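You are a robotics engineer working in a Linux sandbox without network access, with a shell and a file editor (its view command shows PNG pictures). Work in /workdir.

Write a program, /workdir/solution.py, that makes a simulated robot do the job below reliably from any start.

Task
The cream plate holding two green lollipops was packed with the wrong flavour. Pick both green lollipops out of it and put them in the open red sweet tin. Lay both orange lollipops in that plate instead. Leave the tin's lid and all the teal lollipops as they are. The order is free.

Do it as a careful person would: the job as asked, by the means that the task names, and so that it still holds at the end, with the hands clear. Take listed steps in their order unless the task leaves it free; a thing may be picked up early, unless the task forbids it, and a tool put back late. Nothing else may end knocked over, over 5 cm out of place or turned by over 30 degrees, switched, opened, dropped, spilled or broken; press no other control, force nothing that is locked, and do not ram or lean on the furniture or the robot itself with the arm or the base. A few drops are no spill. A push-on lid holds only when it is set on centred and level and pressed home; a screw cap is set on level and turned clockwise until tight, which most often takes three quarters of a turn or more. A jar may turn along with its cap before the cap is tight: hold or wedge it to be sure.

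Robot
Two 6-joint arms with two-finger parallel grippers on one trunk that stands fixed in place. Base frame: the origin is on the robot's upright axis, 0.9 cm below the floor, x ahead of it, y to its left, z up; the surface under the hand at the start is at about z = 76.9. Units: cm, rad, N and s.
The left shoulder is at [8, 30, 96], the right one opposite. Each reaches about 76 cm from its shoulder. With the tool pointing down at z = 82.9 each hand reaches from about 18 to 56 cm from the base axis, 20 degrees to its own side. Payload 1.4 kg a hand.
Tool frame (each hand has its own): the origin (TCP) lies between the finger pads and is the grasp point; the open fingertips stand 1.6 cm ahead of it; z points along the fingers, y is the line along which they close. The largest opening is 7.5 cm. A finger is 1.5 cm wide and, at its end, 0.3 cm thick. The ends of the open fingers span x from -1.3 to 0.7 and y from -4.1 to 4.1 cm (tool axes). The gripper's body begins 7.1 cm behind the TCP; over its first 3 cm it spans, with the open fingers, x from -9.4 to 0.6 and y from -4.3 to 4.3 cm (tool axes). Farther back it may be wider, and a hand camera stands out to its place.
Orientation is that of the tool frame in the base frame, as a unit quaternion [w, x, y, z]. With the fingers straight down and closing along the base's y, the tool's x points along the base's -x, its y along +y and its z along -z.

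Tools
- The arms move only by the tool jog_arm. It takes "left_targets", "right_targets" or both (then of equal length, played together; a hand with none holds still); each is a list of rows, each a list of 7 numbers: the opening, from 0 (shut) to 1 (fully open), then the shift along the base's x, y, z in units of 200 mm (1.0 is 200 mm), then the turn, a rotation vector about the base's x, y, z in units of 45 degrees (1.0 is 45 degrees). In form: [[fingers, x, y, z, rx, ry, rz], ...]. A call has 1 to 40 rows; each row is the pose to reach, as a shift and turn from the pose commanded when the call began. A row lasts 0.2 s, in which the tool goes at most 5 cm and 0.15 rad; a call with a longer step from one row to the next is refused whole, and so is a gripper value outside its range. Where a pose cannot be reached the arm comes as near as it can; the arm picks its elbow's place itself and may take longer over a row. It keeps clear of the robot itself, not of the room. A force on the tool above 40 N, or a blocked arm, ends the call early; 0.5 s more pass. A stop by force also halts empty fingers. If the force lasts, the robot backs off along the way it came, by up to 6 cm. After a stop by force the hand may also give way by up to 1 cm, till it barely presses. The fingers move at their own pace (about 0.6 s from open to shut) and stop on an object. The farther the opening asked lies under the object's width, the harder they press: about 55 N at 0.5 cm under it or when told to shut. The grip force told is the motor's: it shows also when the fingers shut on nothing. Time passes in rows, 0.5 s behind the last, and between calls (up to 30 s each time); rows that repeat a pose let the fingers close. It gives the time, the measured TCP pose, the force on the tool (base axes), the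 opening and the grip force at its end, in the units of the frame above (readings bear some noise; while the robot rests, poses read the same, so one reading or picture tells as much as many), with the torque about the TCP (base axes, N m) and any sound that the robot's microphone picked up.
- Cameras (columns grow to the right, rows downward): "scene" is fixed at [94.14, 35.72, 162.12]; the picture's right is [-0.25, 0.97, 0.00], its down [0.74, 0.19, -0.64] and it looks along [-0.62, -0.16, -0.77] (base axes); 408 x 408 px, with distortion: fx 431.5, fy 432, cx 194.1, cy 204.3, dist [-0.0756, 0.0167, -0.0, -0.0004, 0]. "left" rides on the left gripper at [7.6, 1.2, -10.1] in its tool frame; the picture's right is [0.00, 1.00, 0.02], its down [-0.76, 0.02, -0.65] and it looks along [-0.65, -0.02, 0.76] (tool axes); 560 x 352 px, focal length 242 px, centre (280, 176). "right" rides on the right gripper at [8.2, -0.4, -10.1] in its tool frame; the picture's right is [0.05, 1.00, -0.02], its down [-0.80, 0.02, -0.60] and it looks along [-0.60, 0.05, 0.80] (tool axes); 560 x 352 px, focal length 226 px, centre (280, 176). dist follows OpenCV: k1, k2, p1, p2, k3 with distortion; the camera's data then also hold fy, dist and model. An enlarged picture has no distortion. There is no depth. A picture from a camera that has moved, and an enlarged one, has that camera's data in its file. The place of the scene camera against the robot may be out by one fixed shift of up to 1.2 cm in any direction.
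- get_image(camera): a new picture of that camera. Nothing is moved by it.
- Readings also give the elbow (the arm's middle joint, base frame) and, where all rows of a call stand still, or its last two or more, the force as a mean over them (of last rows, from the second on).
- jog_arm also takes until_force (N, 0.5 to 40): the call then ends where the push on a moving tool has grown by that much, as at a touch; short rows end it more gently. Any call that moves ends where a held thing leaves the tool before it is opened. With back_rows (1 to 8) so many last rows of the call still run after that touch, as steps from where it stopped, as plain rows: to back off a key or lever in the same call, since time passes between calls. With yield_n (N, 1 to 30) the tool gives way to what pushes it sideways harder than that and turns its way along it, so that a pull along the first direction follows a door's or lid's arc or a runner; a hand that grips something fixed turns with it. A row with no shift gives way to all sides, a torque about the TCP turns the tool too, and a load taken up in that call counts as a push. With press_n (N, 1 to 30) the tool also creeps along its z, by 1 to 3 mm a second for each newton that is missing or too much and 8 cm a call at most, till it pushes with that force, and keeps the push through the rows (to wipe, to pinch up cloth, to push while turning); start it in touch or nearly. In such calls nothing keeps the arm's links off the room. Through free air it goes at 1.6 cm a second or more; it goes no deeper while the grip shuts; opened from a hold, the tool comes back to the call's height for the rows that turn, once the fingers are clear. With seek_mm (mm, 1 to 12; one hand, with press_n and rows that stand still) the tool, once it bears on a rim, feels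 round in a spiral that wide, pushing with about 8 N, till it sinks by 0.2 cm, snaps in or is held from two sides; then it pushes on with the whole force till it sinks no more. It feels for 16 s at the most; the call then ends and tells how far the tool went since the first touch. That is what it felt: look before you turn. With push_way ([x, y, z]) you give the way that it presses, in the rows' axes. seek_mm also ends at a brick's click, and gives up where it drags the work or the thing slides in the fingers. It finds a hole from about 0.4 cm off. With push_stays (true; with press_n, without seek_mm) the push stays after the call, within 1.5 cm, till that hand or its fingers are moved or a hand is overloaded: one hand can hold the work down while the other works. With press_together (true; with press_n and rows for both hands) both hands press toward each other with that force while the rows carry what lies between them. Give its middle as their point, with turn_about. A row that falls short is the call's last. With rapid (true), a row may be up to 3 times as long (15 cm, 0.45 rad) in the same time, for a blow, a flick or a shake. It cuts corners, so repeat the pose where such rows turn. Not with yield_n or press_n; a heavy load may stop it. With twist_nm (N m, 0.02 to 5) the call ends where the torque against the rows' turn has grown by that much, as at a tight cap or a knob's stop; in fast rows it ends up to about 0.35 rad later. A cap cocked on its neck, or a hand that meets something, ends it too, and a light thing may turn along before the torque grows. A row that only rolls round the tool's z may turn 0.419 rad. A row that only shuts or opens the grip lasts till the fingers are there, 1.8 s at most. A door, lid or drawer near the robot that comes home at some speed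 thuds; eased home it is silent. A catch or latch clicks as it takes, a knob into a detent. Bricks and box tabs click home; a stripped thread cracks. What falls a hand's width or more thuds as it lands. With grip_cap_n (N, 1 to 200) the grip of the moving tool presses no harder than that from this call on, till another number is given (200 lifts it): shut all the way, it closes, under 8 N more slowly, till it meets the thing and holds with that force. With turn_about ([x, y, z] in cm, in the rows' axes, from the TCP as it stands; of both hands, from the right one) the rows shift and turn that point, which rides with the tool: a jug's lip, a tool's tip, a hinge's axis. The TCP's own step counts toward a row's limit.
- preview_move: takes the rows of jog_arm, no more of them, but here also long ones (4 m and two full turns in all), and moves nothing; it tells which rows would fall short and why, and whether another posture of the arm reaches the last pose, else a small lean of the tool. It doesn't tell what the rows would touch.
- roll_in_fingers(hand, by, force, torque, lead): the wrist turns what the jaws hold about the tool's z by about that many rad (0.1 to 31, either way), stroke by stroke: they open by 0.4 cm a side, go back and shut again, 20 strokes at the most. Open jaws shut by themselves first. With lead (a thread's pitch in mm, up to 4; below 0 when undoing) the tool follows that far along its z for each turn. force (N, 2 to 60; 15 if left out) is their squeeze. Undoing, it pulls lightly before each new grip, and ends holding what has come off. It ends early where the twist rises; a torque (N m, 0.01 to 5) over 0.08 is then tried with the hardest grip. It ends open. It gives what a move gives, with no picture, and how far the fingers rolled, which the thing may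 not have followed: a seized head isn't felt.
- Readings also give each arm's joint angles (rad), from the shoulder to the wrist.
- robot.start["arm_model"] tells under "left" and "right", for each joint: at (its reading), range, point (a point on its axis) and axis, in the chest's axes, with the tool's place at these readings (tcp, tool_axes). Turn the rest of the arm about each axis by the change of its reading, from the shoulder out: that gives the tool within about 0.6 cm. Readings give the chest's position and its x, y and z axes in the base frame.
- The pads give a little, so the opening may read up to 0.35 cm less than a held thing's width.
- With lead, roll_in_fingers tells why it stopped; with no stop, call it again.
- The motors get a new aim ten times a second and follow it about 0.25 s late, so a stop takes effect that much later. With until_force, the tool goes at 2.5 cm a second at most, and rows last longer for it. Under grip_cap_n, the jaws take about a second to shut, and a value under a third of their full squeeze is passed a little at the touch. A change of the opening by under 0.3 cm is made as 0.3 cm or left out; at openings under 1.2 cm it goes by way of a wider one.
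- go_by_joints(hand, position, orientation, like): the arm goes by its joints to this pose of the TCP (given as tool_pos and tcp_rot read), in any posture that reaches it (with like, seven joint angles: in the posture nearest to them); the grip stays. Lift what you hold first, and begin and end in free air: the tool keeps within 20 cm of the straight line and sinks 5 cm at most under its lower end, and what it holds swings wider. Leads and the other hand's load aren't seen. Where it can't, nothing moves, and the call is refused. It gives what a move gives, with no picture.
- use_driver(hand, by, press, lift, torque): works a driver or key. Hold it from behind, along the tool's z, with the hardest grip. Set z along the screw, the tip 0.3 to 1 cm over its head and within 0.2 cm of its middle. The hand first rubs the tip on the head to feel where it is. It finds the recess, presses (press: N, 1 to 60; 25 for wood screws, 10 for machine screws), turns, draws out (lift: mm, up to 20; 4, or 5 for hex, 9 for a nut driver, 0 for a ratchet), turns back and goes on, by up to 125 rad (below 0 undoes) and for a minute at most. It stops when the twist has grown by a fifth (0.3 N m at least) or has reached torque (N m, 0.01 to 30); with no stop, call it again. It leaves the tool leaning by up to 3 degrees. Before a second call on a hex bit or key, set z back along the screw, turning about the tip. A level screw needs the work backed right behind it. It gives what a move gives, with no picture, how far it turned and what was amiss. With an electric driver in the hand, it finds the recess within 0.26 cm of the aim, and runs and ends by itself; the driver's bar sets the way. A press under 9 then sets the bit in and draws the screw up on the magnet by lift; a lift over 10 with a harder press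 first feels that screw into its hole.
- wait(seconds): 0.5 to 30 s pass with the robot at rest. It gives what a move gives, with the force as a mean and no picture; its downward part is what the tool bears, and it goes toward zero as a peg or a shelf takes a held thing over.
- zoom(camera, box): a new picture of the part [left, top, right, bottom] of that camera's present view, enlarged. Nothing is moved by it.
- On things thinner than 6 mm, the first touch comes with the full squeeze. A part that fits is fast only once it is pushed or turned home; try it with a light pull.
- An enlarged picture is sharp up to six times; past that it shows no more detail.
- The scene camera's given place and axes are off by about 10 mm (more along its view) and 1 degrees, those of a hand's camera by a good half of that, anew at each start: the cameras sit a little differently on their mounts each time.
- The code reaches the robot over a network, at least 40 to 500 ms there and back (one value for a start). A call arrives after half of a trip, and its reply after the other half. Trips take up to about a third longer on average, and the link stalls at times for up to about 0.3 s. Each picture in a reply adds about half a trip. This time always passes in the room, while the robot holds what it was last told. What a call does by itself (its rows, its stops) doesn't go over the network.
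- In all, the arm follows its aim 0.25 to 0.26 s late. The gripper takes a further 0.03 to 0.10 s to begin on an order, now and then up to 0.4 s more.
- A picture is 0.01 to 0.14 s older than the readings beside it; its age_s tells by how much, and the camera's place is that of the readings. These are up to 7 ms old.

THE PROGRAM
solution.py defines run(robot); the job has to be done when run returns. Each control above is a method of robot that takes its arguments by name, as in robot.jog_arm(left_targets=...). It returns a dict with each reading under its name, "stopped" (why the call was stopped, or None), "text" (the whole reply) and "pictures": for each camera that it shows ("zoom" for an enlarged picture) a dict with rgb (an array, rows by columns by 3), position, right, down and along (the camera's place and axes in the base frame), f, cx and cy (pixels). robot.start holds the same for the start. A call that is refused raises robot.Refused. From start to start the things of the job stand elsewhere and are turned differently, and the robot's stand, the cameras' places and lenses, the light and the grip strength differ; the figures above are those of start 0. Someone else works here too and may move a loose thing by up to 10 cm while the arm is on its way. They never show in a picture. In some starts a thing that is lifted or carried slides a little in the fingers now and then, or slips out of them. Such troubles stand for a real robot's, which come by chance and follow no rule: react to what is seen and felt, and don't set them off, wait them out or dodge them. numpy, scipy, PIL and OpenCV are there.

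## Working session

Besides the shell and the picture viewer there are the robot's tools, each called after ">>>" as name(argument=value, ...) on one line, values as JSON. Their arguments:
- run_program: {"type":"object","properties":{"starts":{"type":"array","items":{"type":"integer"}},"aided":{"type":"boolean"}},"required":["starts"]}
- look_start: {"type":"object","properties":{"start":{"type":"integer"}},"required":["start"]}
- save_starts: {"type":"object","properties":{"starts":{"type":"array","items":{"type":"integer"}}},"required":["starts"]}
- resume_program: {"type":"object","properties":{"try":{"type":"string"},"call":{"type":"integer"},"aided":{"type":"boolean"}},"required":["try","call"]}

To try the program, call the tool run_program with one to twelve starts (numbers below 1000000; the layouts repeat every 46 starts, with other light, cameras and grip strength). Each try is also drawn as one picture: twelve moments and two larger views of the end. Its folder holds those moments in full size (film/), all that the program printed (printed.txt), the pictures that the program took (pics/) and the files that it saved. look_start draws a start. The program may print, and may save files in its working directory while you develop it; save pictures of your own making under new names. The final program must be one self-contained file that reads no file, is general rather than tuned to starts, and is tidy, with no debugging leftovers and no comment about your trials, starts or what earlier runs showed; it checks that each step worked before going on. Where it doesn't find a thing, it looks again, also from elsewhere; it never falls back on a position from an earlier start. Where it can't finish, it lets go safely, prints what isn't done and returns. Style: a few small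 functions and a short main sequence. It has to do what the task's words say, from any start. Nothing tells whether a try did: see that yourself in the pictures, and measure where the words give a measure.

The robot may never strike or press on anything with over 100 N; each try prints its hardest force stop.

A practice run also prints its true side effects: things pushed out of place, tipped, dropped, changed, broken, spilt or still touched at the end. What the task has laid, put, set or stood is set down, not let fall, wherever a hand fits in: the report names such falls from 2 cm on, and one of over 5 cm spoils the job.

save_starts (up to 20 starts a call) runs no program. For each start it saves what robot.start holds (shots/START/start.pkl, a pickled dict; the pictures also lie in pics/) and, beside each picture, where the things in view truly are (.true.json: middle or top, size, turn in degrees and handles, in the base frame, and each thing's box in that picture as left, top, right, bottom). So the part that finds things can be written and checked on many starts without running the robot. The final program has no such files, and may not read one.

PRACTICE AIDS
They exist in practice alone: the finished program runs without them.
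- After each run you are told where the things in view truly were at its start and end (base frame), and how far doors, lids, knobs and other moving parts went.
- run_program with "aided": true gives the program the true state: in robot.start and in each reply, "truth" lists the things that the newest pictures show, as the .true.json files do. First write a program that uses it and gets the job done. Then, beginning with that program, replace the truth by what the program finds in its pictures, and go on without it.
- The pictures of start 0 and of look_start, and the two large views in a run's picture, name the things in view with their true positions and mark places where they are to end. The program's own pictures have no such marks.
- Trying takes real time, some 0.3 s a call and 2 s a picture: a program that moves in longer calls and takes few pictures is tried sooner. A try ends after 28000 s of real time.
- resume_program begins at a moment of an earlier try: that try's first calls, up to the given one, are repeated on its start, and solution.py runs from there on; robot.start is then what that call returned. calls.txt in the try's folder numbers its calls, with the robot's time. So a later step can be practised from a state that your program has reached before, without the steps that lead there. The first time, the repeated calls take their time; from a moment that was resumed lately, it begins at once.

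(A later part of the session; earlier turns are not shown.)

>>> run_program(starts=[9,30,25,1,2,4], aided=true)

```text
start 9: the program ran to its end; ended at 404 s after 386 calls; force stops 0; side effects: none; picture: runs/013_start9/film.png
truly, at the start (base frame, cm): lollipop middle [48.5, 2.9, 77.5], turned -26.0 degrees; tin top [42.8, 22.5, 76.8], turned -90.0 degrees; lollipop middle [47.5, -2.0, 77.4], turned -9.0 degrees; lollipop middle [35.4, -22.1, 76.8], turned 153.0 degrees; plate middle [46.5, 0.9, 78.1], turned -100.0 degrees; lollipop middle [49.1, -22.7, 76.8], turned -77.0 degrees; lollipop middle [42.9, 23.8, 80.4], turned 140.0 degrees; sweet tin middle [42.8, 22.5, 80.4], turned -90.0 degrees; lollipop middle [43.0, 21.0, 79.6], turned -135.0 degrees; lollipop middle [42.5, 23.2, 78.8], turned 160.0 degrees; lollipop middle [42.6, 21.6, 78.0], turned -155.0 degrees; lollipop middle [42.4, 22.5, 77.2], turned -180.0 degrees; lollipop gift pack middle [35.6, -56.4, 82.4], turned -42.0 degrees; lollipop gift pack middle [35.4, -56.8, 86.4], turned 148.0 degrees; lollipop gift pack middle [35.6, -56.4, 78.4], turned 148.0 degrees; lid middle [67.5, 25.8, 78.6], turned -138.0 degrees
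truly, at the end (base frame, cm): lollipop middle [42.5, 22.6, 82.0], turned 177.0 degrees; tin top [42.8, 22.5, 76.8], turned -90.0 degrees; lollipop middle [42.9, 22.6, 81.2], turned 176.0 degrees; lollipop middle [44.2, 1.4, 77.5], turned 124.0 degrees; plate middle [47.5, 2.4, 78.1], turned -95.0 degrees; lollipop middle [50.5, 3.1, 77.5], turned -71.0 degrees; lollipop middle [42.9, 23.8, 80.4], turned 141.0 degrees; sweet tin middle [42.8, 22.5, 80.4], turned -90.0 degrees; lollipop middle [43.1, 21.0, 79.6], turned -134.0 degrees; lollipop middle [42.6, 23.2, 78.8], turned 161.0 degrees; lollipop middle [42.6, 21.6, 78.0], turned -155.0 degrees; lollipop middle [42.4, 22.5, 77.2], turned -180.0 degrees; lollipop gift pack middle [35.2, -57.0, 90.4], turned -37.0 degrees; lollipop gift pack middle [35.4, -56.8, 86.4], turned 148.0 degrees; lollipop gift pack middle [35.6, -56.4, 82.4], turned -42.0 degrees; lollipop gift pack middle [35.6, -56.4, 78.4], turned 148.0 degrees
Done.
t 403.0

start 30: the program ran to its end; ended at 445 s after 336 calls; force stops 0; side effects: none; picture: runs/013_start30/film.png
truly, at the start (base frame, cm): lollipop middle [63.1, 1.4, 76.9], turned -27.0 degrees; lollipop middle [61.1, -3.4, 76.9], turned -22.0 degrees; lollipop middle [51.9, -19.8, 76.2], turned 59.0 degrees; plate middle [60.7, -0.4, 77.5], turned -112.0 degrees; lollipop middle [69.1, -23.6, 76.2], turned -16.0 degrees; sweet tin middle [60.3, 23.9, 79.8], turned -93.0 degrees
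truly, at the end (base frame, cm): lollipop middle [60.1, 24.0, 80.6], turned 174.0 degrees; lollipop middle [60.6, 23.9, 81.4], turned -176.0 degrees; lollipop middle [59.5, -1.8, 76.8], turned 145.0 degrees; plate middle [62.0, 0.3, 77.5], turned -108.0 degrees; lollipop middle [64.9, 1.3, 76.9], turned -41.0 degrees; sweet tin middle [60.3, 23.9, 79.8], turned -93.0 degrees; lollipop middle [60.7, 25.2, 79.8], turned 137.0 degrees; lollipop middle [60.6, 22.5, 79.0], turned -138.0 degrees; lollipop gift pack middle [36.4, -69.4, 89.8], turned -50.0 degrees
Done.
t 443.2

start 25: the program ran to its end; ended at 361 s after 288 calls; force stops 0; side effects: none; picture: runs/013_start25/film.png
truly, at the start (base frame, cm): lollipop middle [56.7, 8.3, 77.8], turned -8.0 degrees; tin top [50.8, 30.5, 77.2], turned -92.0 degrees; lollipop middle [55.9, 3.1, 77.8], turned -7.0 degrees; lollipop middle [41.0, -15.4, 77.2], turned 75.0 degrees; plate middle [54.8, 5.9, 78.5], turned -98.0 degrees; lollipop middle [58.3, -22.5, 77.2], turned -126.0 degrees; sweet tin middle [50.8, 30.5, 80.8], turned -92.0 degrees; lollipop middle [51.0, 31.8, 80.8], turned 138.0 degrees; lollipop middle [51.0, 29.1, 80.0], turned -137.0 degrees; lollipop middle [50.6, 31.2, 79.2], turned 158.0 degrees; lollipop middle [50.6, 29.7, 78.4], turned -157.0 degrees; lollipop middle [50.5, 30.5, 77.6], turned 178.0 degrees; lid middle [67.5, 40.0, 79.0], turned -95.0 degrees
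truly, at the end (base frame, cm): lollipop middle [50.2, 30.6, 81.5], turned 174.0 degrees; lollipop middle [50.3, 30.7, 82.3], turned 173.0 degrees; lollipop middle [50.8, 0.3, 77.8], turned 160.0 degrees; plate middle [52.4, 3.0, 78.5], turned -95.0 degrees; lollipop middle [50.6, 5.2, 77.7], turned -166.0 degrees; sweet tin middle [50.8, 30.5, 80.8], turned -92.0 degrees; lollipop middle [51.0, 31.8, 80.7], turned 138.0 degrees; lollipop middle [51.0, 29.1, 79.9], turned -137.0 degrees; lollipop middle [50.6, 31.2, 79.1], turned 158.0 degrees; lollipop middle [50.6, 29.7, 78.3], turned -157.0 degrees; lollipop middle [50.5, 30.5, 77.6], turned 178.0 degrees; lollipop gift pack middle [37.5, -68.5, 90.8], turned 45.0 degrees; lollipop gift pack middle [37.2, -68.3, 86.8], turned -130.0 degrees
Done.
t 358.7

start 1: the program ran to its end; ended at 386 s after 344 calls; force stops 0; side effects: none; picture: runs/013_start1/film.png
truly, at the start (base frame, cm): lollipop middle [54.7, 9.9, 76.4], turned 82.0 degrees; tin top [53.3, 30.3, 75.8], turned -88.0 degrees; lollipop middle [59.8, 10.0, 76.4], turned 81.0 degrees; lollipop middle [46.1, -16.8, 75.8], turned -26.0 degrees; plate middle [57.0, 9.0, 77.1], turned -9.0 degrees; lollipop middle [66.5, -27.6, 75.8], turned -109.0 degrees; sweet tin middle [53.3, 30.3, 79.4], turned -88.0 degrees; lollipop middle [53.4, 31.6, 79.4], turned 142.0 degrees; lollipop middle [53.6, 28.9, 78.6], turned -133.0 degrees; lollipop middle [53.2, 29.4, 77.0], turned -153.0 degrees
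truly, at the end (base frame, cm): lollipop middle [52.6, 30.6, 80.9], turned 171.0 degrees; tin top [53.3, 30.3, 75.8], turned -88.0 degrees; lollipop middle [52.8, 30.5, 80.1], turned 172.0 degrees; lollipop middle [56.1, 6.9, 76.3], turned 150.0 degrees; plate middle [57.7, 8.7, 77.1], turned -13.0 degrees; lollipop middle [68.3, -28.2, 75.8], turned -114.0 degrees; sweet tin middle [53.3, 30.3, 79.4], turned -88.0 degrees; lollipop middle [53.4, 31.7, 79.3], turned 142.0 degrees; lollipop middle [53.6, 28.9, 78.5], turned -133.0 degrees; lollipop middle [53.1, 31.0, 77.7], turned 162.0 degrees; lollipop middle [53.2, 29.5, 77.0], turned -153.0 degrees; lollipop middle [53.0, 30.3, 76.2], turned -178.0 degrees; lollipop gift pack middle [40.3, -62.2, 89.4], turned -19.0 degrees; lollipop gift pack middle [40.3, -61.9, 85.4], turned 166.0 degrees; lollipop gift pack middle [40.4, -61.4, 81.4], turned -24.0 degrees; lollipop gift pack middle [40.5, -61.4, 77.4], turned 166.0 degrees
Not done: not both orange lollipops are in the plate.
t 384.1

start 2: the program ran to its end; ended at 324 s after 311 calls; force stops 0; side effects: none; picture: runs/013_start2/film.png
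truly, at the start (base frame, cm): lollipop middle [44.8, -19.3, 76.1], turned -22.0 degrees; lollipop middle [42.9, -24.2, 76.1], turned -21.0 degrees; lollipop middle [35.5, -39.9, 75.5], turned 26.0 degrees; plate middle [42.4, -21.2, 76.8], turned -112.0 degrees; lollipop middle [47.5, -42.8, 75.5], turned -106.0 degrees; lollipop gift pack middle [35.3, -65.0, 89.1], turned -3.0 degrees; lollipop gift pack middle [35.3, -64.7, 85.1], turned -178.0 degrees; lollipop gift pack middle [35.2, -64.3, 81.1], turned -8.0 degrees; lollipop gift pack middle [35.2, -64.3, 77.1], turned -178.0 degrees; lollipop middle [44.1, 3.6, 79.1], turned 137.0 degrees; sweet tin middle [44.0, 2.3, 79.1], turned -93.0 degrees; lollipop middle [44.1, 0.8, 78.3], turned -138.0 degrees; lollipop middle [43.8, 3.0, 77.5], turned 157.0 degrees; lollipop middle [43.8, 1.4, 76.7], turned -158.0 degrees; lid middle [62.1, 11.3, 77.3], turned -85.0 degrees; lollipop gift pack middle [62.7, -66.8, 97.1], turned 7.0 degrees
truly, at the end (base frame, cm): lollipop middle [43.3, 2.8, 80.6], turned -179.0 degrees; lollipop middle [43.7, 2.1, 79.8], turned 179.0 degrees; lollipop middle [44.0, -23.3, 76.0], turned 15.0 degrees; plate middle [42.5, -21.1, 76.8], turned -111.0 degrees; lollipop middle [44.3, -18.3, 76.2], turned -11.0 degrees; sweet tin middle [44.0, 2.3, 79.1], turned -93.0 degrees; lollipop middle [44.2, 3.5, 79.0], turned 137.0 degrees; lollipop middle [44.2, 0.7, 78.2], turned -138.0 degrees; lollipop middle [43.8, 2.9, 77.4], turned 157.0 degrees; lollipop gift pack middle [35.3, -65.0, 89.1], turned -3.0 degrees; lollipop middle [43.8, 1.4, 76.6], turned -158.0 degrees; lollipop middle [43.6, 2.3, 75.9], turned 177.0 degrees; lollipop gift pack middle [35.3, -64.7, 85.1], turned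 -178.0 degrees; lollipop gift pack middle [35.2, -64.3, 81.1], turned -8.0 degrees; lollipop gift pack middle [35.2, -64.3, 77.1], turned -178.0 degrees
Done.
t 322.7

start 4: the program ran to its end; ended at 210 s after 184 calls; force stops 0; side effects: none; picture: runs/013_start4/film.png
truly, at the start (base frame, cm): lollipop middle [41.7, 5.8, 76.3], turned 86.0 degrees; tin top [42.4, 27.7, 75.7], turned -83.0 degrees; lollipop middle [47.0, 5.5, 76.3], turned 87.0 degrees; lollipop middle [47.7, -29.7, 75.7], turned 6.0 degrees; plate middle [44.3, 4.2, 77.0], turned -3.0 degrees; lollipop middle [61.5, -16.3, 75.7], turned 44.0 degrees; lollipop middle [42.4, 29.1, 79.3], turned 147.0 degrees; sweet tin middle [42.4, 27.7, 79.3], turned -83.0 degrees; lollipop middle [42.8, 26.3, 78.5], turned -128.0 degrees; lollipop middle [42.1, 28.4, 77.7], turned 167.0 degrees; lollipop middle [42.4, 26.9, 76.9], turned -148.0 degrees; lollipop middle [42.1, 27.7, 76.1], turned -173.0 degrees; lid middle [56.7, 41.2, 77.5], turned -91.0 degrees
truly, at the end (base frame, cm): lollipop middle [42.2, 27.4, 80.1], turned -172.0 degrees; lollipop middle [42.0, 27.6, 80.9], turned -172.0 degrees; lollipop middle [46.0, 5.7, 76.3], turned 154.0 degrees; plate middle [45.4, 3.9, 77.0], turned -8.0 degrees; lollipop middle [47.1, 1.0, 76.3], turned 16.0 degrees; lollipop middle [42.5, 29.0, 79.3], turned 146.0 degrees; sweet tin middle [42.4, 27.7, 79.3], turned -83.0 degrees; lollipop middle [42.9, 26.2, 78.5], turned -129.0 degrees; lollipop middle [42.2, 28.4, 77.7], turned 166.0 degrees; lollipop middle [42.4, 26.8, 76.9], turned -149.0 degrees; lollipop middle [42.1, 27.7, 76.1], turned -174.0 degrees; lollipop gift pack middle [40.2, -59.5, 89.2], turned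 13.0 degrees; lollipop gift pack middle [40.6, -59.1, 85.2], turned -161.0 degrees; lollipop gift pack middle [40.7, -58.7, 81.3], turned 9.0 degrees; lid middle [56.7, 41.2, 77.5], turned -91.0 degrees; lollipop gift pack middle [40.9, -58.6, 77.3], turned -161.0 degrees
Done.
t 208.6
```

```bash
cd /workdir && cut -c1-260 runs/013_start1/log.txt | tail -n 70
```

```text
   87   lifted 0.17 | true-head [-0.21  1.21 -0.65] yaw 82.0 tilt 2
   92   scene tin [-0.02  0.   -0.04] q 1.15
   92   aim 16.0 [-0.54  1.61  0.06] q 0.94
   92   pale 0.86
   94   scene tin [-0.07 -0.03 -0.08] q 1.15
   94   aim 16.0 [-0.1   0.07  0.03] q 0.84
   94   pale 0.87
   97   aim 11.5 [-0.03 -0.03 -0.18] q 0.87
   97   pale 0.86
   97   over yaw 170 lean [180.   0.  10.] cost 0.1 | true-head [-0.56  0.02 -0.42] yaw 171.0 tilt 3 in tin [ 1.62 -0.24 12.8 ]
  105   down [-0.07  0.04  0.28] 0.17 3.8/0.1/1.2 2.8/0.0/1.2 2.0/0.1/2.0 1.3/0.1/0.8 1.1/0.1/1.8 0.6/0.1/1.6 0.3/0.1/1.5 | true-head [-0.38  0.04 -0.15] yaw 171.0 tilt 3 in tin [ 1.42 -0.04  6.1 ]
  112 WORLD scene plate [57.91  9.04 75.74] tin [53.76 30.37 75.74] 175 g [] o [(45.9, -16.1, 76.6, 332), (65.5, -27.4, 76.5, 249)] free 29
  112 plan orange [ 45.86 -16.11  76.55   5.79] ('right', 17, 'plate') [ 0. 10. 10.] cost 2.1
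  118   seen far [0.52 0.17 0.86] [ 1. -1.  1.]
  120   seen close [ 0.07 -0.06 -0.35] [-1. -0. -0.]
  132   shut [ 0.12 -0.15 -1.15] F 5.6 1.0/0.1/1.9 0.4/0.0/1.6 0.0/0.1/1.6 -0.4/0.1/0.7 -0.8/0.1/2.5 -0.9/0.2/4.1 -1.1/0.4/5.6
  134   lifted 0.0 | true-head [ 2.38 -5.46 -4.6 ] yaw -26.0 tilt 0
  134 MISS 1
  139 WORLD scene plate [57.91  9.05 75.74] tin [53.76 30.38 75.73] 175 g [] o [(65.5, -27.4, 76.5, 249), (47.6, -20.9, 76.5, 332)] free 29
  139 plan orange [ 47.61 -20.92  76.51   5.79] ('right', 15, 'plate') [  0.  10. -10.] cost 2.1
  145   seen far [1.07 0.41 0.34] [ 2. -2.  1.]
  147   seen close [-0.17 -0.08 -0.13] [-1. -1.  2.]
  160   shut [ 0.21  0.6  -0.88] F 6.4 0.7/0.0/1.4 0.2/0.0/2.7 -0.4/0.1/1.6 -0.8/0.0/2.6 -0.9/0.1/4.0 -0.9/0.0/4.3 -0.9/0.0/7.0
  162   lifted 0.17 | true-head [-0.16 -0.27 -0.3 ] yaw -25.0 tilt 3
  171   scene plate [-0.08  0.06 -0.02] q 1.75
  173   over yaw 150 lean [  0.  10. -20.] cost 1.8 | true-head [ 0.45 -0.34 -0.78] yaw 152.0 tilt 11
  183   down [0.26 0.23 0.19] 0.17 1.3/0.1/0.0 1.3/0.1/0.3 1.1/0.2/1.9 0.8/0.4/1.0 0.2/0.4/1.7 0.2/0.4/1.7 0.1/0.4/4.9 | true-head [ 0.46 -0.39 -0.73] yaw 152.0 tilt 2
  195 WORLD scene plate [57.73  8.91 75.74] tin [53.76 30.38 75.73] 175 g [] o [(55.8, 7.4, 76.5, 148), (65.5, -27.4, 76.5, 249)] free 29
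  195 plan orange [ 65.47 -27.4   76.48   4.34] ('right', 7, 'plate') [ 0.  0. 20.] cost 3.2
  203   seen far [ 2.12 -0.69  1.15] [-0. -0. -0.]
  204   seen close [-0.11  0.18 -0.18] [-1. -1. -1.]
  217   shut [-0.2   0.38 -0.99] F 4.1 0.8/0.1/0.2 0.4/0.0/2.3 -0.1/0.0/2.4 -0.6/0.0/1.7 -1.2/0.1/1.2 -1.3/0.1/3.5 -1.3/0.0/5.0
  218   lifted 0.0 | true-head [ 0.46  0.43 -4.4 ] yaw -111.0 tilt 0
  218 MISS 1
  226 WORLD scene plate [57.74  8.9  75.76] tin [53.76 30.34 75.76] 175 g [] o [(55.8, 7.3, 76.5, 148), (66.7, -27.6, 76.5, 247)] free 29
  226 plan orange [ 66.72 -27.59  76.49   4.3 ] ('right', 90, 'plate') [180.   0. -30.] cost 3.3
  232   seen far [-0.06 -0.14  0.65] [ 1. -0. -2.]
  234   seen close [-0.19  0.34 -0.07] [ 0.  0. -2.]
  245   shut [ 0.04  0.06 -0.77] F 4.7 1.4/0.1/2.4 0.8/0.1/1.9 0.2/0.0/1.7 -0.1/0.1/2.3 -0.7/0.1/2.2 -0.7/0.1/3.4 -0.7/0.1/5.1
  247   lifted 0.0 | true-head [ 1.51 -0.19 -4.12] yaw -111.0 tilt 0
  247 MISS 2
  253 WORLD scene plate [57.73  8.91 75.74] tin [53.76 30.38 75.74] 175 g [] o [(55.8, 7.4, 76.5, 148), (66.7, -27.6, 76.5, 246)] free 29
  253 plan orange [ 66.71 -27.59  76.48   4.3 ] ('right', 113, 'plate') [180.  18. -20.] cost 4.3
  261   seen far [ 0.5  -0.4  -0.37] [ 1.  1. -2.]
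  263   seen close [-0.67 -0.04  0.86] [ 0.  2. -0.]
  275   shut [-0.34  0.85 -0.46] F 4.5 1.2/0.1/0.5 0.5/0.1/-1.0 -0.0/0.1/2.1 -0.7/0.2/1.7 -0.7/0.1/2.7 -0.7/0.1/3.9 -0.8/0.0/6.7
  276   lifted 0.0 | true-head [ 1.37  0.74 -3.96] yaw -110.0 tilt 0
  276 MISS 3
  283 WORLD scene plate [57.74  8.9  75.76] tin [53.76 30.35 75.75] 175 g [] o [(55.8, 7.3, 76.5, 148), (67.0, -27.6, 76.5, 248)] free 29
  283 plan orange [ 66.99 -27.58  76.48   4.32] ('right', 7, 'plate') [ 0.  0. 20.] cost 4.8
  292   seen far [ 2.21 -0.66  1.2 ] [ 1. -1.  0.]
  294   seen close [-0.07  0.22 -0.11] [-1. -1. -1.]
  307   shut [-0.08  0.08 -1.01] F 3.0 0.4/0.1/0.7 0.4/0.2/1.7 -1.3/0.2/0.0 -0.8/0.2/0.5 -1.0/0.4/2.4 -1.0/0.4/3.4 -1.0/0.4/3.7
  309   lifted 0.0 | true-head [-0.25  0.1  -4.73] yaw -105.0 tilt 0
  309 MISS 4
  317 WORLD scene plate [57.74  8.9  75.75] tin [53.75 30.35 75.75] 175 g [] o [(55.8, 7.4, 76.5, 148), (67.7, -27.9, 76.5, 253)] free 29
  317 plan orange [ 67.68 -27.87  76.49   4.41] ('right', 30, 'plate') [ 0. 18. 30.] cost 4.4
  326   seen far [2.1  0.36 1.61] [ 1. -1.  3.]
  329   seen close [-0.03 -0.29 -0.21] [-0. -0.  1.]
  343   shut [ 0.01  0.   -1.25] F 3.5 0.7/0.2/1.4 -0.9/0.4/-0.7 -0.2/0.4/1.3 -0.8/0.3/1.3 -0.8/0.3/3.3 -0.8/0.3/3.1 -0.8/0.3/5.1
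  344   lifted 0.0 | true-head [-0.47 -0.42 -4.79] yaw -114.0 tilt 0
  344 MISS 5
  353 WORLD scene plate [57.73  8.9  75.75] tin [53.76 30.37 75.74] 175 g [] o [(55.8, 7.4, 76.5, 148), (67.1, -27.9, 76.5, 243)] free 29
  353 plan orange [ 67.13 -27.94  76.47   4.24] ('right', 90, 'plate') [180.   0. -30.] cost 4.9
  360   seen far [-0.08 -0.01  0.84] [ 1.  0. -1.]
  362   seen close [-0.21  0.29 -0.15] [ 0.  0. -1.]
  376   shut [ 0.06 -0.09 -0.85] F 3.9 0.5/0.1/0.3 0.1/0.0/0.7 0.2/0.2/1.9 -0.4/0.1/1.6 -0.7/0.0/1.8 -0.8/0.0/3.3 -0.9/0.1/5.3
  377   lifted 0.0 | true-head [ 1.54 -0.33 -4.18] yaw -114.0 tilt 0
  377 MISS 6
  384 WORLD scene plate [57.74  8.9  75.76] tin [53.76 30.36 75.75] 175 g [] o [(55.8, 7.3, 76.5, 148), (67.1, -27.9, 76.5, 243)] free 29
```

```bash
cd /workdir && for s in 9 30 25 2 4; do echo == $s; grep -E "MISS|STOPPED|pale|shut|lifted|down|plan|SOUND" runs/013_start$s/log.txt | cut -c1-230; done
```

```text
== 9
   21 plan green [47.34  1.69 76.84 -0.42] ('right', 17, 'table') [ 0. 10. 10.] cost 6.7
   42   shut [0.19 0.3  0.07] F 3.0 2.2/0.1/1.7 1.3/0.1/1.4 0.8/0.0/1.8 0.3/0.1/0.5 0.1/0.0/2.8 0.1/0.0/4.0 0.1/0.0/5.4
   43   lifted 0.0 | true-head [-0.55  0.35 -2.32] yaw -29.0 tilt 5
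   43 MISS 1
   44 STOPPED ['stopped in row 1 (right hand): the held thing left the tool; the commanded pose is now the measured one']
   50 plan green [48.46  1.44 77.28  5.77] ('right', 38, 'table') [ 0. 25.  0.] cost 4.2
   72   shut [ 0.18 -0.21  0.22] F 3.3 2.0/0.0/1.3 1.7/0.1/0.5 1.2/0.1/1.4 0.8/0.0/1.1 0.4/0.1/1.3 0.3/0.1/2.5 0.3/0.1/5.0
   74 STOPPED ['stopped in row 3 (right hand): the held thing left the tool; the commanded pose is now the measured one']
   74   lifted 0.0 | true-head [-0.39  0.67 -2.72] yaw -27.0 tilt 12
   74 MISS 2
   76 STOPPED ['stopped in row 1 (right hand): the held thing left the tool; the commanded pose is now the measured one']
   82 plan green [48.82 -2.34 77.1  -0.01] ('right', 17, 'table') [ 0. 10. 10.] cost 4.6
  102   shut [0.18 0.1  0.42] F 2.8 2.7/0.2/0.7 1.9/0.1/1.1 1.3/0.1/-0.2 1.0/0.2/0.1 0.6/0.2/1.9 0.4/0.2/3.2 0.3/0.2/4.6
  103   lifted 0.16 | true-head [-0.34 -0.03 -0.11] yaw 2.0 tilt 13
  119   down [0.07 0.09 0.48] 0.16 4.3/0.1/2.2 3.3/0.0/1.8 2.3/0.0/2.7 1.3/0.0/0.7 0.8/0.0/1.3 0.6/0.1/2.4 0.4/0.2/6.1 | true-head [0.67 1.35 0.05] yaw 125.0 tilt 14
  129 plan green [ 36.79 -10.36  77.01   2.29] ('left', 104, 'tin') [180.  10.   0.] cost 0.2
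  150   shut [-0.05  0.58 -0.25] F 4.4 1.4/0.1/1.7 1.2/0.2/2.9 0.7/0.1/0.4 0.3/0.0/1.5 -0.1/0.0/2.0 -0.3/0.0/3.6 -0.3/0.1/6.4
  151   lifted 0.16 | true-head [ 0.24  0.51 -0.74] yaw 130.0 tilt 2
  155   pale 0.96
  157   pale 0.96
  164   down [0.01 0.03 0.38] 0.16 5.2/0.0/1.4 4.1/0.0/2.3 3.1/0.1/2.1 2.1/0.0/2.9 1.1/0.1/1.6 0.6/0.0/1.7 0.4/0.0/2.9 | true-head [ 0.12 -0.03 -0.14] yaw 176.0 tilt 1 in tin [ 2.14 -0.05  4.8 ]
  171 plan green [49.54  1.74 77.02  5.71] ('right', 92, 'table') [180.   0. -10.] cost 2.8
  190   shut [0.1  0.23 0.59] F 3.6 3.8/0.0/0.0 3.2/0.2/1.1 2.1/0.1/0.7 1.1/0.1/1.6 0.6/0.0/1.7 0.6/0.0/2.3 0.6/0.0/6.1
  192   lifted 0.16 | true-head [-0.1   0.68  0.26] yaw -32.0 tilt 2
  208   down [ 0.04 -0.02  0.99] 0.16 5.3/0.1/2.3 4.3/0.1/0.7 3.4/0.0/1.9 2.3/0.1/1.8 1.3/0.0/1.2 1.0/0.0/2.1 1.0/0.1/5.0 | true-head [-0.17  1.17 -0.11] yaw 155.0 tilt 7
  217 plan green [ 34.82 -13.4   76.39   2.77] ('left', 104, 'tin') [180.  10.   0.] cost 0.2
  223 STOPPED ['left hand out of reach, approached as far as the arm can: row 2 (row 2: the arm would meet the other arm; short by 1.8 cm and 0.0 rad)']
  225 STOPPED ['left hand out of reach, approached as far as the arm can: row 1 (row 1: the arm would meet the other arm; short by 3.3 cm and 0.017 rad)']
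  226 STOPPED ['left hand out of reach, approached as far as the arm can: row 1 (row 1: the arm would meet the other arm; short by 3.2 cm and 0.017 rad)']
  227 STOPPED ['left hand out of reach, approached as far as the arm can: row 1 (row 1: the arm would meet the other arm; short by 1.1 cm and 0.0 rad)']
  229   shut [ 0.31 -0.79  9.86] F -0.5 9.9/0.8/1.9 9.9/0.8/0.6
  231   lifted 0.0 | true-head [ 0.3   0.3  -5.52] yaw 158.0 tilt 0
  231 MISS 1
  237 plan orange [ 36.02 -23.07  76.38   2.68] ('right', 93, 'plate') [180.   0.   0.] cost 0.0
  253   shut [-0.    0.14  0.28] F 5.7 3.2/0.2/-1.1 2.7/0.3/3.0 1.7/0.1/1.9 1.1/0.0/1.3 0.7/0.1/2.2 0.3/0.1/4.5 0.3/0.1/7.6
  254   lifted 0.16 | true-head [0.16 0.47 0.05] yaw 151.0 tilt 1
  268   down [0.16 0.16 0.97] 0.16 4.0/0.0/1.9 2.9/0.0/1.3 1.9/0.1/1.2 1.6/0.2/2.5 1.4/0.2/1.8 1.1/0.2/4.3 1.0/0.2/5.9 | true-head [-0.14  0.78 -0.03] yaw 124.0 tilt 6
  277 plan green [ 34.81 -13.4   76.38   2.77] ('left', 104, 'tin') [180.  10.   0.] cost 0.2
  284 STOPPED ['left hand out of reach, approached as far as the arm can: row 1 (row 1: the arm would meet the other arm; short by 0.5 cm and 0.0 rad)']
  285 STOPPED ['left hand out of reach, approached as far as the arm can: row 1 (row 1: the arm would meet the other arm; short by 2.6 cm and 0.017 rad)']
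  287 STOPPED ['left hand out of reach, approached as far as the arm can: row 1 (row 1: the arm would meet the other arm; short by 2.6 cm and 0.017 rad)']
  288 STOPPED ['left hand out of reach, approached as far as the arm can: row 1 (row 1: the arm would meet the other arm; short by 1.1 cm and 0.0 rad)']
  290   shut [ 0.23 -0.61 11.3 ] F 0.1 11.3/0.6/-1.4 11.3/0.6/-1.0
  292   lifted 0.0 | true-head [ 0.37  0.55 -5.47] yaw 158.0 tilt 0
  292 MISS 1
  298 plan orange [ 49.72 -23.63  76.35   4.98] ('right', 6, 'plate') [ 0.  0. 10.] cost 0.2
  315   shut [0.02 0.07 0.66] F 4.9 3.4/0.1/0.7 2.8/0.3/1.6 1.8/0.0/1.7 1.5/0.1/1.8 0.9/0.0/2.3 0.7/0.0/4.4 0.7/0.0/5.6
  317 STOPPED ['stopped in row 3 (right hand): the held thing left the tool; the commanded pose is now the measured one']
  317   lifted 0.0 | true-head [-0.38  0.2  -2.3 ] yaw -78.0 tilt 0
  317 MISS 2
  323 plan green [ 34.81 -13.4   76.39   2.77] ('left', 91, 'tin') [180.   0. -20.] cost 0.9
  340   shut [ 0.   -0.    0.12] F 4.6 2.4/0.0/-0.5 2.0/0.3/-0.4 1.3/0.2/2.6 0.8/0.1/3.2 0.4/0.0/0.7 0.0/0.1/5.0 -0.0/0.0/5.8
  341   lifted 0.16 | true-head [ 0.45  0.96 -0.93] yaw 159.0 tilt 1
  346   pale 1.00
  348   pale 1.00
  350   pale 1.00
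  356   down [ 0.02 -0.05  0.55] 0.16 5.1/0.1/1.7 4.1/0.1/2.9 3.1/0.0/0.9 2.1/0.0/1.9 1.1/0.1/1.3 0.6/0.0/2.5 0.5/0.1/4.2 | true-head [ 0.12  0.06 -0.16] yaw 177.0 tilt 2 in tin [ 1.85 -0.01  5.5 ]
  363 plan orange [ 50.46 -22.84  76.74   4.95] ('right', 6, 'plate') [ 0.  0. 10.] cost 0.2
  378   shut [-0.06  0.14  0.79] F 4.2 3.7/0.1/1.2 2.9/0.1/1.0 2.1/0.2/2.9 1.1/0.1/1.5 0.8/0.1/2.5 0.8/0.1/6.1
  380   lifted 0.16 | true-head [-0.87  0.54  0.17] yaw -78.0 tilt 2
  393   down [0.09 0.15 0.16] 0.16 3.2/0.1/0.7 2.2/0.1/2.3 1.2/0.0/1.5 0.8/0.1/2.4 0.5/0.0/1.6 0.1/0.1/3.7 0.1/0.1/5.5 | true-head [-1.04  0.85  0.22] yaw -70.0 tilt 7
== 30
   27 plan green [62.58  1.43 76.56 -0.48] ('right', 41, 'table') [ 0. 25. 30.] cost 50.5
   37 plan green [63.12  2.54 79.64  5.74] ('right', 52, 'table') [ 0. 30. 30.] cost 54.2
   60   shut [0.12 0.36 0.04] F 4.0 0.6/0.1/2.1 0.5/0.2/2.3 0.4/0.2/2.6 -0.0/0.1/2.0 -0.1/0.1/3.5 -0.1/0.5/3.9 -0.1/0.4/5.2
   62   lifted 0.14 | true-head [-0.8  -1.67 -2.77] yaw -27.0 tilt 5
   89   down [ 0.02 -0.02 -1.51] 0.18 0.9/0.3/1.7 0.3/0.3/1.7 -0.2/0.0/1.0 -0.6/0.1/1.8 -1.0/0.1/1.5 -1.5/0.0/4.4 -1.6/0.0/4.9 | true-head [-0.62  0.2  -0.93] yaw 94.0 tilt 10
  100 plan green [51.5  -8.8  79.17  1.62] ('left', 117, 'tin') [180.  18.  20.] cost 4.2
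  128   shut [-0.09 -0.35  0.11] F 5.0 2.6/0.2/3.0 2.1/0.6/2.8 0.9/0.3/2.3 0.4/0.3/2.4 0.1/0.3/3.2 0.1/0.3/5.1 0.0/0.3/7.9
  129   lifted 0.14 | true-head [-0.1   0.47 -0.65] yaw 95.0 tilt 2
  135   pale 0.88
  138   pale 0.93
  141   pale 0.96
  150   down [ 0.01 -0.02  0.44] 0.14 5.1/0.1/2.5 4.1/0.0/2.0 3.2/0.1/1.8 2.2/0.0/2.5 1.2/0.1/1.5 0.7/0.1/2.6 0.4/0.0/1.6 | true-head [-0.04  0.32 -0.24] yaw 174.0 tilt 1 in tin [ 1.54 -0.12  4.8 ]
  159 plan green [60.64 -2.78 76.28 -0.55] ('right', 40, 'table') [ 0. 25. 20.] cost 28.7
  172 plan green [61.65 -1.64 78.69  5.65] ('right', 51, 'table') [ 0. 30. 20.] cost 30.6
  192   shut [0.15 0.21 0.16] F 3.3 2.6/0.2/-0.9 2.4/0.2/1.4 1.0/0.1/0.5 0.7/0.1/0.7 0.1/0.1/1.5 -0.0/0.2/1.6 -0.1/0.2/4.3
  193   lifted 0.14 | true-head [-1.38 -1.63 -2.24] yaw -32.0 tilt 10
  223   down [ 0.07  0.07 -1.64] 0.14 0.2/0.0/0.5 -0.2/0.1/1.9 -0.7/0.1/1.5 -1.0/0.0/2.3 -1.3/0.1/2.7 -1.5/0.2/3.5 -1.7/0.2/6.3 | true-head [-0.38  0.26 -0.43] yaw 123.0 tilt 3
  236 plan green [52.28 -8.82 78.67  2.16] ('left', 127, 'tin') [180.  25.  10.] cost 1.7
  258   shut [-0.65 -0.12  0.62] F 2.6 2.6/0.4/-1.3 2.7/0.1/0.6 2.6/0.6/1.4 0.6/0.2/0.5 0.6/0.2/0.9 0.5/0.1/1.7 0.4/0.1/4.2
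  259   lifted 0.14 | true-head [ 0.1   0.14 -0.54] yaw 123.0 tilt 0
  264   pale 0.88
  268   pale 0.89
  271   pale 0.90
  274   pale 0.91
  284   down [ 0.31 -0.01  0.51] 0.14 3.6/0.0/1.2 2.6/0.0/0.8 1.7/0.0/2.1 1.0/0.1/1.2 0.7/0.1/2.8 0.6/0.2/2.8 0.5/0.3/3.6 | true-head [ 0.27  0.46 -0.35] yaw -176.0 tilt 4 in tin [2.34 0.25 5.5 ]
  293 plan orange [ 52.52 -19.16  76.23   0.99] ('right', 15, 'plate') [  0.  10. -10.] cost 1.5
  317   shut [-0.08  0.46 -0.23] F 6.7 1.2/0.1/0.9 0.6/0.1/2.3 0.2/0.1/2.5 -0.1/0.1/4.0 -0.2/0.1/4.1 -0.2/0.1/5.0 -0.3/0.1/9.2
  318   lifted 0.14 | true-head [ 0.04 -1.08 -0.7 ] yaw 58.0 tilt 1
  338   down [0.15 0.22 1.57] 0.14 2.8/0.2/2.1 1.9/0.2/1.2 1.8/0.1/2.4 1.6/0.3/3.5 1.6/0.3/3.8 1.6/0.2/4.4 1.5/0.3/7.0 | true-head [ 0.03 -0.8  -1.15] yaw 138.0 tilt 7
  351 plan orange [ 69.41 -23.12  76.14  -0.31] ('right', 72, 'table') [ 0. 40. 10.] cost 10.2
  359 plan orange [ 70.38 -23.47  78.22  -0.36] ('right', 63, 'plate') [ 0. 35. 30.] cost 10.8
  379   shut [0.24 0.03 0.87] F 4.2 2.2/0.2/-1.3 2.1/0.1/0.0 1.8/0.3/2.4 0.7/0.1/1.1 0.7/0.1/1.2 0.6/0.1/3.7 0.6/0.1/5.2
  380   lifted 0.0 | true-head [-0.59 -0.2  -4.44] yaw -17.0 tilt 0
  380 MISS 1
  388 plan orange [ 69.25 -22.93  76.19  -0.31] ('right', 72, 'table') [ 0. 40. 10.] cost 10.1
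  395 plan orange [ 70.22 -23.31  78.2   -0.37] ('right', 63, 'plate') [ 0. 35. 30.] cost 12.2
  415   shut [0.34 0.15 0.78] F 2.6 3.4/0.0/1.1 2.7/0.1/1.9 1.6/0.0/1.6 1.1/0.1/1.3 0.7/0.0/3.0 0.6/0.0/4.0 0.6/0.1/5.9
  416   lifted 0.14 | true-head [-1.16 -0.64 -2.73] yaw -16.0 tilt 5
  431   down [0.53 0.29 3.48] 0.14 6.7/0.3/1.2 5.1/0.2/1.4 3.9/0.2/0.8 3.7/0.2/2.3 3.4/0.6/4.5 | true-head [-0.17 -0.95 -3.32] yaw -41.0 tilt 6
== 25
   24 plan green [57.19 10.66 76.82 -0.14] ('left', 38, 'table') [ 0. 25.  0.] cost 3.9
   50   shut [ 0.12  0.08 -0.24] F 3.0 1.6/0.2/0.2 1.0/0.0/1.8 0.5/0.1/0.8 0.4/0.2/1.9 -0.2/0.1/2.7 -0.2/0.1/3.6 -0.2/0.1/5.2
   51   lifted 0.15 | true-head [-0.27  0.04 -0.51] yaw -10.0 tilt 5
   72   down [ 0.02  0.01 -0.57] 0.19 1.4/0.0/1.5 1.0/0.1/1.7 0.4/0.1/2.6 0.0/0.0/2.5 -0.6/0.1/1.6 -0.6/0.1/4.2 -0.6/0.0/7.3 | true-head [ 0.45  0.31 -0.13] yaw 63.0 tilt 5
   82 plan green [41.32 14.75 78.46  1.15] ('left', 93, 'tin') [180.   0.   0.] cost 0.0
  107   shut [ 0.04 -0.21 -0.01] F 3.8 3.0/0.1/2.4 2.0/0.1/1.0 1.6/0.1/1.1 1.0/0.1/1.6 0.3/0.2/1.2 -0.0/0.0/1.1 -0.0/0.0/4.5
  109   lifted 0.19 | true-head [-0.01  0.83 -0.05] yaw 66.0 tilt 2
  114   pale 0.96
  117   pale 0.97
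  126   down [-0.    0.02  0.54] 0.19 5.9/0.1/1.2 5.0/0.1/0.3 4.1/0.1/1.7 3.0/0.0/1.2 2.0/0.1/2.0 1.0/0.0/1.6 0.5/0.0/1.5 | true-head [-0.16  0.09 -0.05] yaw 174.0 tilt 1 in tin [ 1.54 -0.12  5.1 ]
  134 plan green [55.96  2.15 77.47 -0.17] ('left', 49, 'table') [ 0. 30.  0.] cost 4.3
  158   shut [0.35 0.14 0.18] F 4.4 3.3/0.2/2.6 2.4/0.0/1.3 1.5/0.0/1.1 1.1/0.1/1.3 0.5/0.1/1.7 0.2/0.0/3.3 0.1/0.0/5.6
  159   lifted 0.15 | true-head [-0.51  0.05 -0.98] yaw -10.0 tilt 2
  178   down [ 0.18 -0.03 -0.17] 0.15 3.5/0.0/1.5 2.5/0.1/1.2 1.6/0.1/1.7 1.0/0.1/0.2 0.5/0.1/1.1 -0.0/0.2/1.6 -0.2/0.2/5.3 | true-head [ 0.27  0.14 -0.51] yaw 63.0 tilt 0
  190 plan green [42.62 17.44 78.19  1.12] ('left', 93, 'tin') [180.   0.   0.] cost 0.0
  212   shut [ 0.06 -0.44  0.01] F 2.7 3.0/0.3/0.5 1.9/0.1/1.2 1.4/0.1/0.8 0.9/0.1/1.9 0.4/0.0/0.2 0.0/0.0/3.2 -0.0/0.0/4.4
  213   lifted 0.19 | true-head [ 0.01  0.62 -0.13] yaw 63.0 tilt 2
  219   pale 0.96
  222   pale 0.96
  230   down [-0.04 -0.04  0.39] 0.19 5.2/0.1/1.0 4.5/0.1/1.3 3.5/0.1/0.3 2.5/0.1/0.9 1.4/0.1/0.3 0.9/0.0/1.9 0.4/0.1/2.2 | true-head [-0.09  0.18 -0.07] yaw 173.0 tilt 1 in tin [ 1.73 -0.06  5.5 ]
  239 plan orange [ 42.37 -15.73  77.14   1.29] ('right', 4, 'plate') [  0.   0. -10.] cost 0.5
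  259   shut [-0.04  0.05 -0.01] F 3.3 3.9/0.1/0.6 3.1/0.3/1.9 2.1/0.1/1.1 1.0/0.0/1.2 0.5/0.0/2.7 0.0/0.0/1.4 -0.0/0.0/5.6
  260   lifted 0.15 | true-head [-0.72  0.51 -0.06] yaw 75.0 tilt 2
  278   down [0.26 0.19 0.02] 0.15 3.2/0.1/1.4 2.2/0.0/1.3 1.2/0.0/1.8 0.7/0.0/2.5 0.3/0.1/2.2 0.1/0.3/2.5 0.0/0.3/5.3 | true-head [-0.57 -0.12  0.3 ] yaw 146.0 tilt 4
  291 plan orange [ 59.15 -23.01  77.1    4.06] ('right', 126, 'plate') [180.  25.   0.] cost 1.3
  319   shut [-0.13 -0.07  0.83] F 4.6 2.8/0.4/-0.6 2.9/0.1/0.7 2.3/0.4/1.7 1.4/0.1/2.8 0.9/0.1/2.6 0.8/0.1/4.2 0.8/0.1/7.4
  320   lifted 0.15 | true-head [-0.43 -0.64 -0.  ] yaw -126.0 tilt 1
  348   down [ 0.65  0.28 -0.  ] 0.19 0.2/0.7/3.3 0.2/0.8/3.7 0.1/0.8/4.9 0.1/0.7/4.2 0.0/0.7/4.7 -0.0/0.7/5.0 -0.0/0.7/6.3 | true-head [-0.57  0.28 -0.44] yaw -168.0 tilt 7
== 2
   20 plan green [ 43.85 -22.96  76.83   5.91] ('right', 15, 'table') [  0.  10. -10.] cost 4.4
   38   shut [0.13 0.09 0.31] F 4.9 3.7/0.2/0.0 3.1/0.4/1.2 2.1/0.1/1.9 1.1/0.1/2.3 0.6/0.1/1.2 0.3/0.1/3.7 0.3/0.1/5.5
   39   lifted 0.16 | true-head [-0.38  0.1  -0.16] yaw -21.0 tilt 1
   47 STOPPED ['right hand out of reach, approached as far as the arm can: row 6 (row 6: the arm would meet the other arm; short by 0.8 cm and 0.035 rad)']
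   48 STOPPED ['right hand out of reach, approached as far as the arm can: row 1 (row 1: the arm would meet the other arm; short by 1.8 cm and 0.087 rad)']
   49 STOPPED ['right hand out of reach, approached as far as the arm can: row 1 (row 1: the arm would meet the other arm; short by 3.3 cm and 0.087 rad)']
   50 STOPPED ['right hand out of reach, approached as far as the arm can: row 1 (row 1: the arm would meet the other arm; short by 1.2 cm and 0.0 rad)']
   50   down [ 4.55 -7.07 16.37] 0.13 16.5/8.4/-0.1 16.5/8.4/-0.3 | true-head [ 1.32 -0.27 -3.51] yaw 139.0 tilt 36
   53 STOPPED ['right hand out of reach, approached as far as the arm can: row 1 (row 1: the arm would meet the other arm; short by 1.1 cm and 0.0 rad)']
   61 plan green [43.04 17.98 75.76  2.9 ] ('left', 93, 'tin') [180.   0.   0.] cost 0.0
   76   shut [0.05 0.07 0.32] F 2.5 3.2/0.2/-3.0 3.0/0.2/1.0 2.1/0.1/1.9 1.1/0.1/2.7 0.5/0.0/1.3 0.3/0.1/5.0
   77   lifted 0.16 | true-head [ 0.37 -0.23 -0.09] yaw 166.0 tilt 179
   80   pale 0.95
   82   pale 0.95
   91   down [ 0.05 -0.14  0.53] 0.16 3.6/0.0/1.6 2.7/0.1/1.5 1.5/0.0/0.9 1.0/0.0/0.7 0.7/0.1/2.1 0.6/0.1/2.1 0.5/0.1/3.4 | true-head [ 0.35 -0.23 -0.17] yaw 179.0 tilt 179 in tin [ 1.85 -0.14  4.7 ]
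   98 plan green [ 44.7  -19.46  75.68  -0.39] ('right', 6, 'table') [ 0.  0. 10.] cost 3.6
  115   shut [ 0.13 -0.02  0.25] F 4.2 3.5/0.6/0.4 2.5/0.3/0.9 1.6/0.0/0.9 1.1/0.2/1.5 0.8/0.5/0.8 0.2/0.2/2.1 0.2/0.2/4.5
  116   lifted 0.16 | true-head [-0.52 -0.05 -0.25] yaw -25.0 tilt 2
  130   down [ 0.25 -0.04  0.32] 0.16 2.6/0.0/0.9 1.5/0.1/1.2 1.0/0.1/1.3 0.5/0.0/2.5 0.3/0.0/3.3 0.3/0.0/4.2 0.3/0.2/4.4 | true-head [-0.27  0.76 -0.22] yaw -89.0 tilt 1
  140 plan green [ 56.55 -36.36  75.74   4.71] ('right', 104, 'tin') [180.  10.   0.] cost 0.4
  159   shut [0.07 0.61 0.06] F 4.7 1.8/0.1/0.9 1.3/0.0/1.4 1.0/0.1/1.1 0.5/0.0/1.3 0.1/0.1/1.8 0.1/0.1/3.7 0.1/0.1/5.9
  160   lifted 0.16 | true-head [-0.09  0.22 -0.24] yaw -87.0 tilt 4
  169   pale 0.90
  171   pale 0.90
  178   down [-0.01 -0.    0.31] 0.16 4.0/0.1/2.6 3.0/0.1/2.1 2.0/0.1/1.0 1.6/0.0/1.7 1.1/0.0/1.5 0.6/0.1/0.7 0.3/0.0/2.0 | true-head [ 0.07 -0.46 -0.51] yaw -179.0 tilt 1 in tin [1.45 0.54 5.5 ]
  186 plan orange [ 47.74 -42.32  76.25   4.43] ('right', 38, 'plate') [ 0. 25.  0.] cost 1.0
  205   shut [ 0.   -0.08  0.38] F 5.0 3.6/0.1/1.5 2.9/0.1/1.2 1.9/0.0/1.5 1.3/0.0/1.3 0.8/0.1/1.6 0.4/0.0/2.9 0.4/0.1/5.8
  207 STOPPED ['stopped in row 3 (right hand): the held thing left the tool; the commanded pose is now the measured one']
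  207   lifted 0.0 | true-head [-0.25  0.58 -2.69] yaw -105.0 tilt 0
  207 MISS 1
  214 plan orange [ 36.05 -39.15  76.26   0.44] ('right', 5, 'plate') [0. 0. 0.] cost 0.0
  230   shut [ 0.09 -0.03  0.33] F 3.8 3.7/0.3/1.4 2.8/0.1/0.9 2.0/0.4/3.5 1.4/0.2/0.4 0.8/0.1/2.4 0.4/0.1/0.1 0.3/0.2/5.1
  232   lifted 0.19 | true-head [-0.25 -0.06 -0.01] yaw 26.0 tilt 2
  248   down [-0.03 -0.05 -0.64] 0.19 1.0/0.1/1.2 0.5/0.1/1.4 -0.0/0.1/2.1 -0.5/0.1/1.4 -0.6/0.1/4.1 -0.7/0.1/3.2 -0.7/0.0/6.0 | true-head [-0.36 -0.24  0.23] yaw 15.0 tilt 1
  256 plan orange [ 47.04 -42.38  76.22   4.45] ('right', 38, 'plate') [ 0. 25.  0.] cost 1.0
  274   shut [0.06 0.33 0.39] F 5.2 4.0/0.4/1.9 3.2/0.2/1.9 2.2/0.1/2.4 1.2/0.1/2.2 0.7/0.1/2.4 0.5/0.1/3.8 0.4/0.1/7.4
  275   lifted 0.0 | true-head [-9.14  3.03 -3.02] yaw -103.0 tilt 0
  275 MISS 1
  282 plan orange [ 37.56 -39.75  76.2    4.48] ('right', 16, 'plate') [ 0. 10.  0.] cost 0.3
  298   shut [0.06 0.24 0.67] F 2.9 3.8/0.3/2.0 2.9/0.1/2.3 1.8/0.0/1.8 1.4/0.1/1.1 0.8/0.1/1.6 0.7/0.0/5.0
  299   lifted 0.16 | true-head [-0.01  0.92 -0.18] yaw -103.0 tilt 2
  315   down [ 0.14  0.03 -0.13] 0.16 2.0/0.1/2.3 1.5/0.0/1.5 1.0/0.0/2.1 0.5/0.0/1.5 0.3/0.1/2.3 -0.1/0.1/2.8 -0.2/0.1/7.0 | true-head [-0.42 -0.31 -0.05] yaw -15.0 tilt 6
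== 4
   23 plan green [42.86  6.84 76.8   1.53] ('left', 93, 'tin') [180.   0.   0.] cost 0.0
   44   shut [-0.02 -0.03  0.1 ] F 3.2 3.0/0.3/-1.8 2.8/0.3/0.9 2.1/0.2/2.5 1.1/0.2/1.5 0.6/0.0/1.6 0.3/0.1/3.3 0.2/0.2/5.5
   45   lifted 0.18 | true-head [-0.3  -0.95  0.29] yaw 86.0 tilt 10
   50   pale 0.93
   52   pale 0.94
   62   down [ 0.12 -0.05  0.46] 0.18 3.8/0.0/1.4 2.9/0.0/2.0 1.8/0.1/0.5 1.3/0.1/1.9 0.7/0.0/0.3 0.6/0.1/2.9 0.5/0.1/2.7 | true-head [ 0.25 -0.1  -0.54] yaw 146.0 tilt 3 in tin [1.88 0.2  3.9 ]
   69 plan green [47.52  5.28 75.11  1.47] ('left', 93, 'tin') [180.   0.   0.] cost 0.0
   89   shut [0.04 0.07 0.19] F 4.8 2.7/0.2/0.8 2.0/0.2/0.9 1.1/0.1/1.9 0.6/0.1/0.9 0.3/0.0/2.5 0.2/0.0/3.3 0.2/0.0/5.6
   91   lifted 0.16 | true-head [-0.27 -0.91 -0.12] yaw 83.0 tilt 1
   96   pale 0.95
   99   pale 0.96
  107   down [ 0.05 -0.04  0.45] 0.16 4.8/0.1/1.5 3.8/0.1/1.7 2.7/0.0/1.7 1.7/0.1/1.9 1.2/0.1/1.7 0.7/0.1/1.8 0.5/0.1/2.4 | true-head [ 0.22 -0.18  0.17] yaw -172.0 tilt 4 in tin [1.63 0.2  5.6 ]
  114 plan orange [ 61.84 -15.26  75.35   0.76] ('right', 37, 'plate') [  0.  25. -10.] cost 1.8
  134   shut [0.21 0.07 0.41] F 3.7 1.9/0.0/-0.6 1.8/0.1/1.3 1.3/0.1/1.6 1.0/0.1/1.6 0.3/0.1/4.3 0.3/0.0/4.1 0.3/0.1/5.9
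  135   lifted 0.16 | true-head [-0.64 -0.38 -1.07] yaw 46.0 tilt 1
  149   down [0.1  0.03 1.94] 0.16 6.6/0.5/2.0 4.8/0.3/-0.2 4.0/0.1/1.9 3.2/0.2/0.9 2.1/0.0/0.8 1.9/0.1/3.9 | true-head [-0.14 -0.77 -0.89] yaw 14.0 tilt 5
  159 plan orange [ 48.3  -28.81  75.32   0.1 ] ('right', 4, 'plate') [  0.   0. -10.] cost 0.2
  177   shut [ 0.06  0.24 -0.  ] F 3.5 3.2/0.3/1.5 2.1/0.1/1.9 1.2/0.1/1.6 0.7/0.1/2.6 0.2/0.0/1.1 -0.0/0.1/3.8 -0.0/0.1/5.8
  178   lifted 0.16 | true-head [-0.17  0.22 -0.23] yaw 6.0 tilt 2
  197   down [0.15 0.12 1.39] 0.16 4.2/0.1/2.6 3.2/0.0/0.6 2.2/0.1/2.6 1.8/0.1/3.3 1.6/0.1/4.3 1.4/0.2/5.2 1.3/0.2/7.2 | true-head [ 0.11 -1.7  -0.75] yaw 147.0 tilt 6
```

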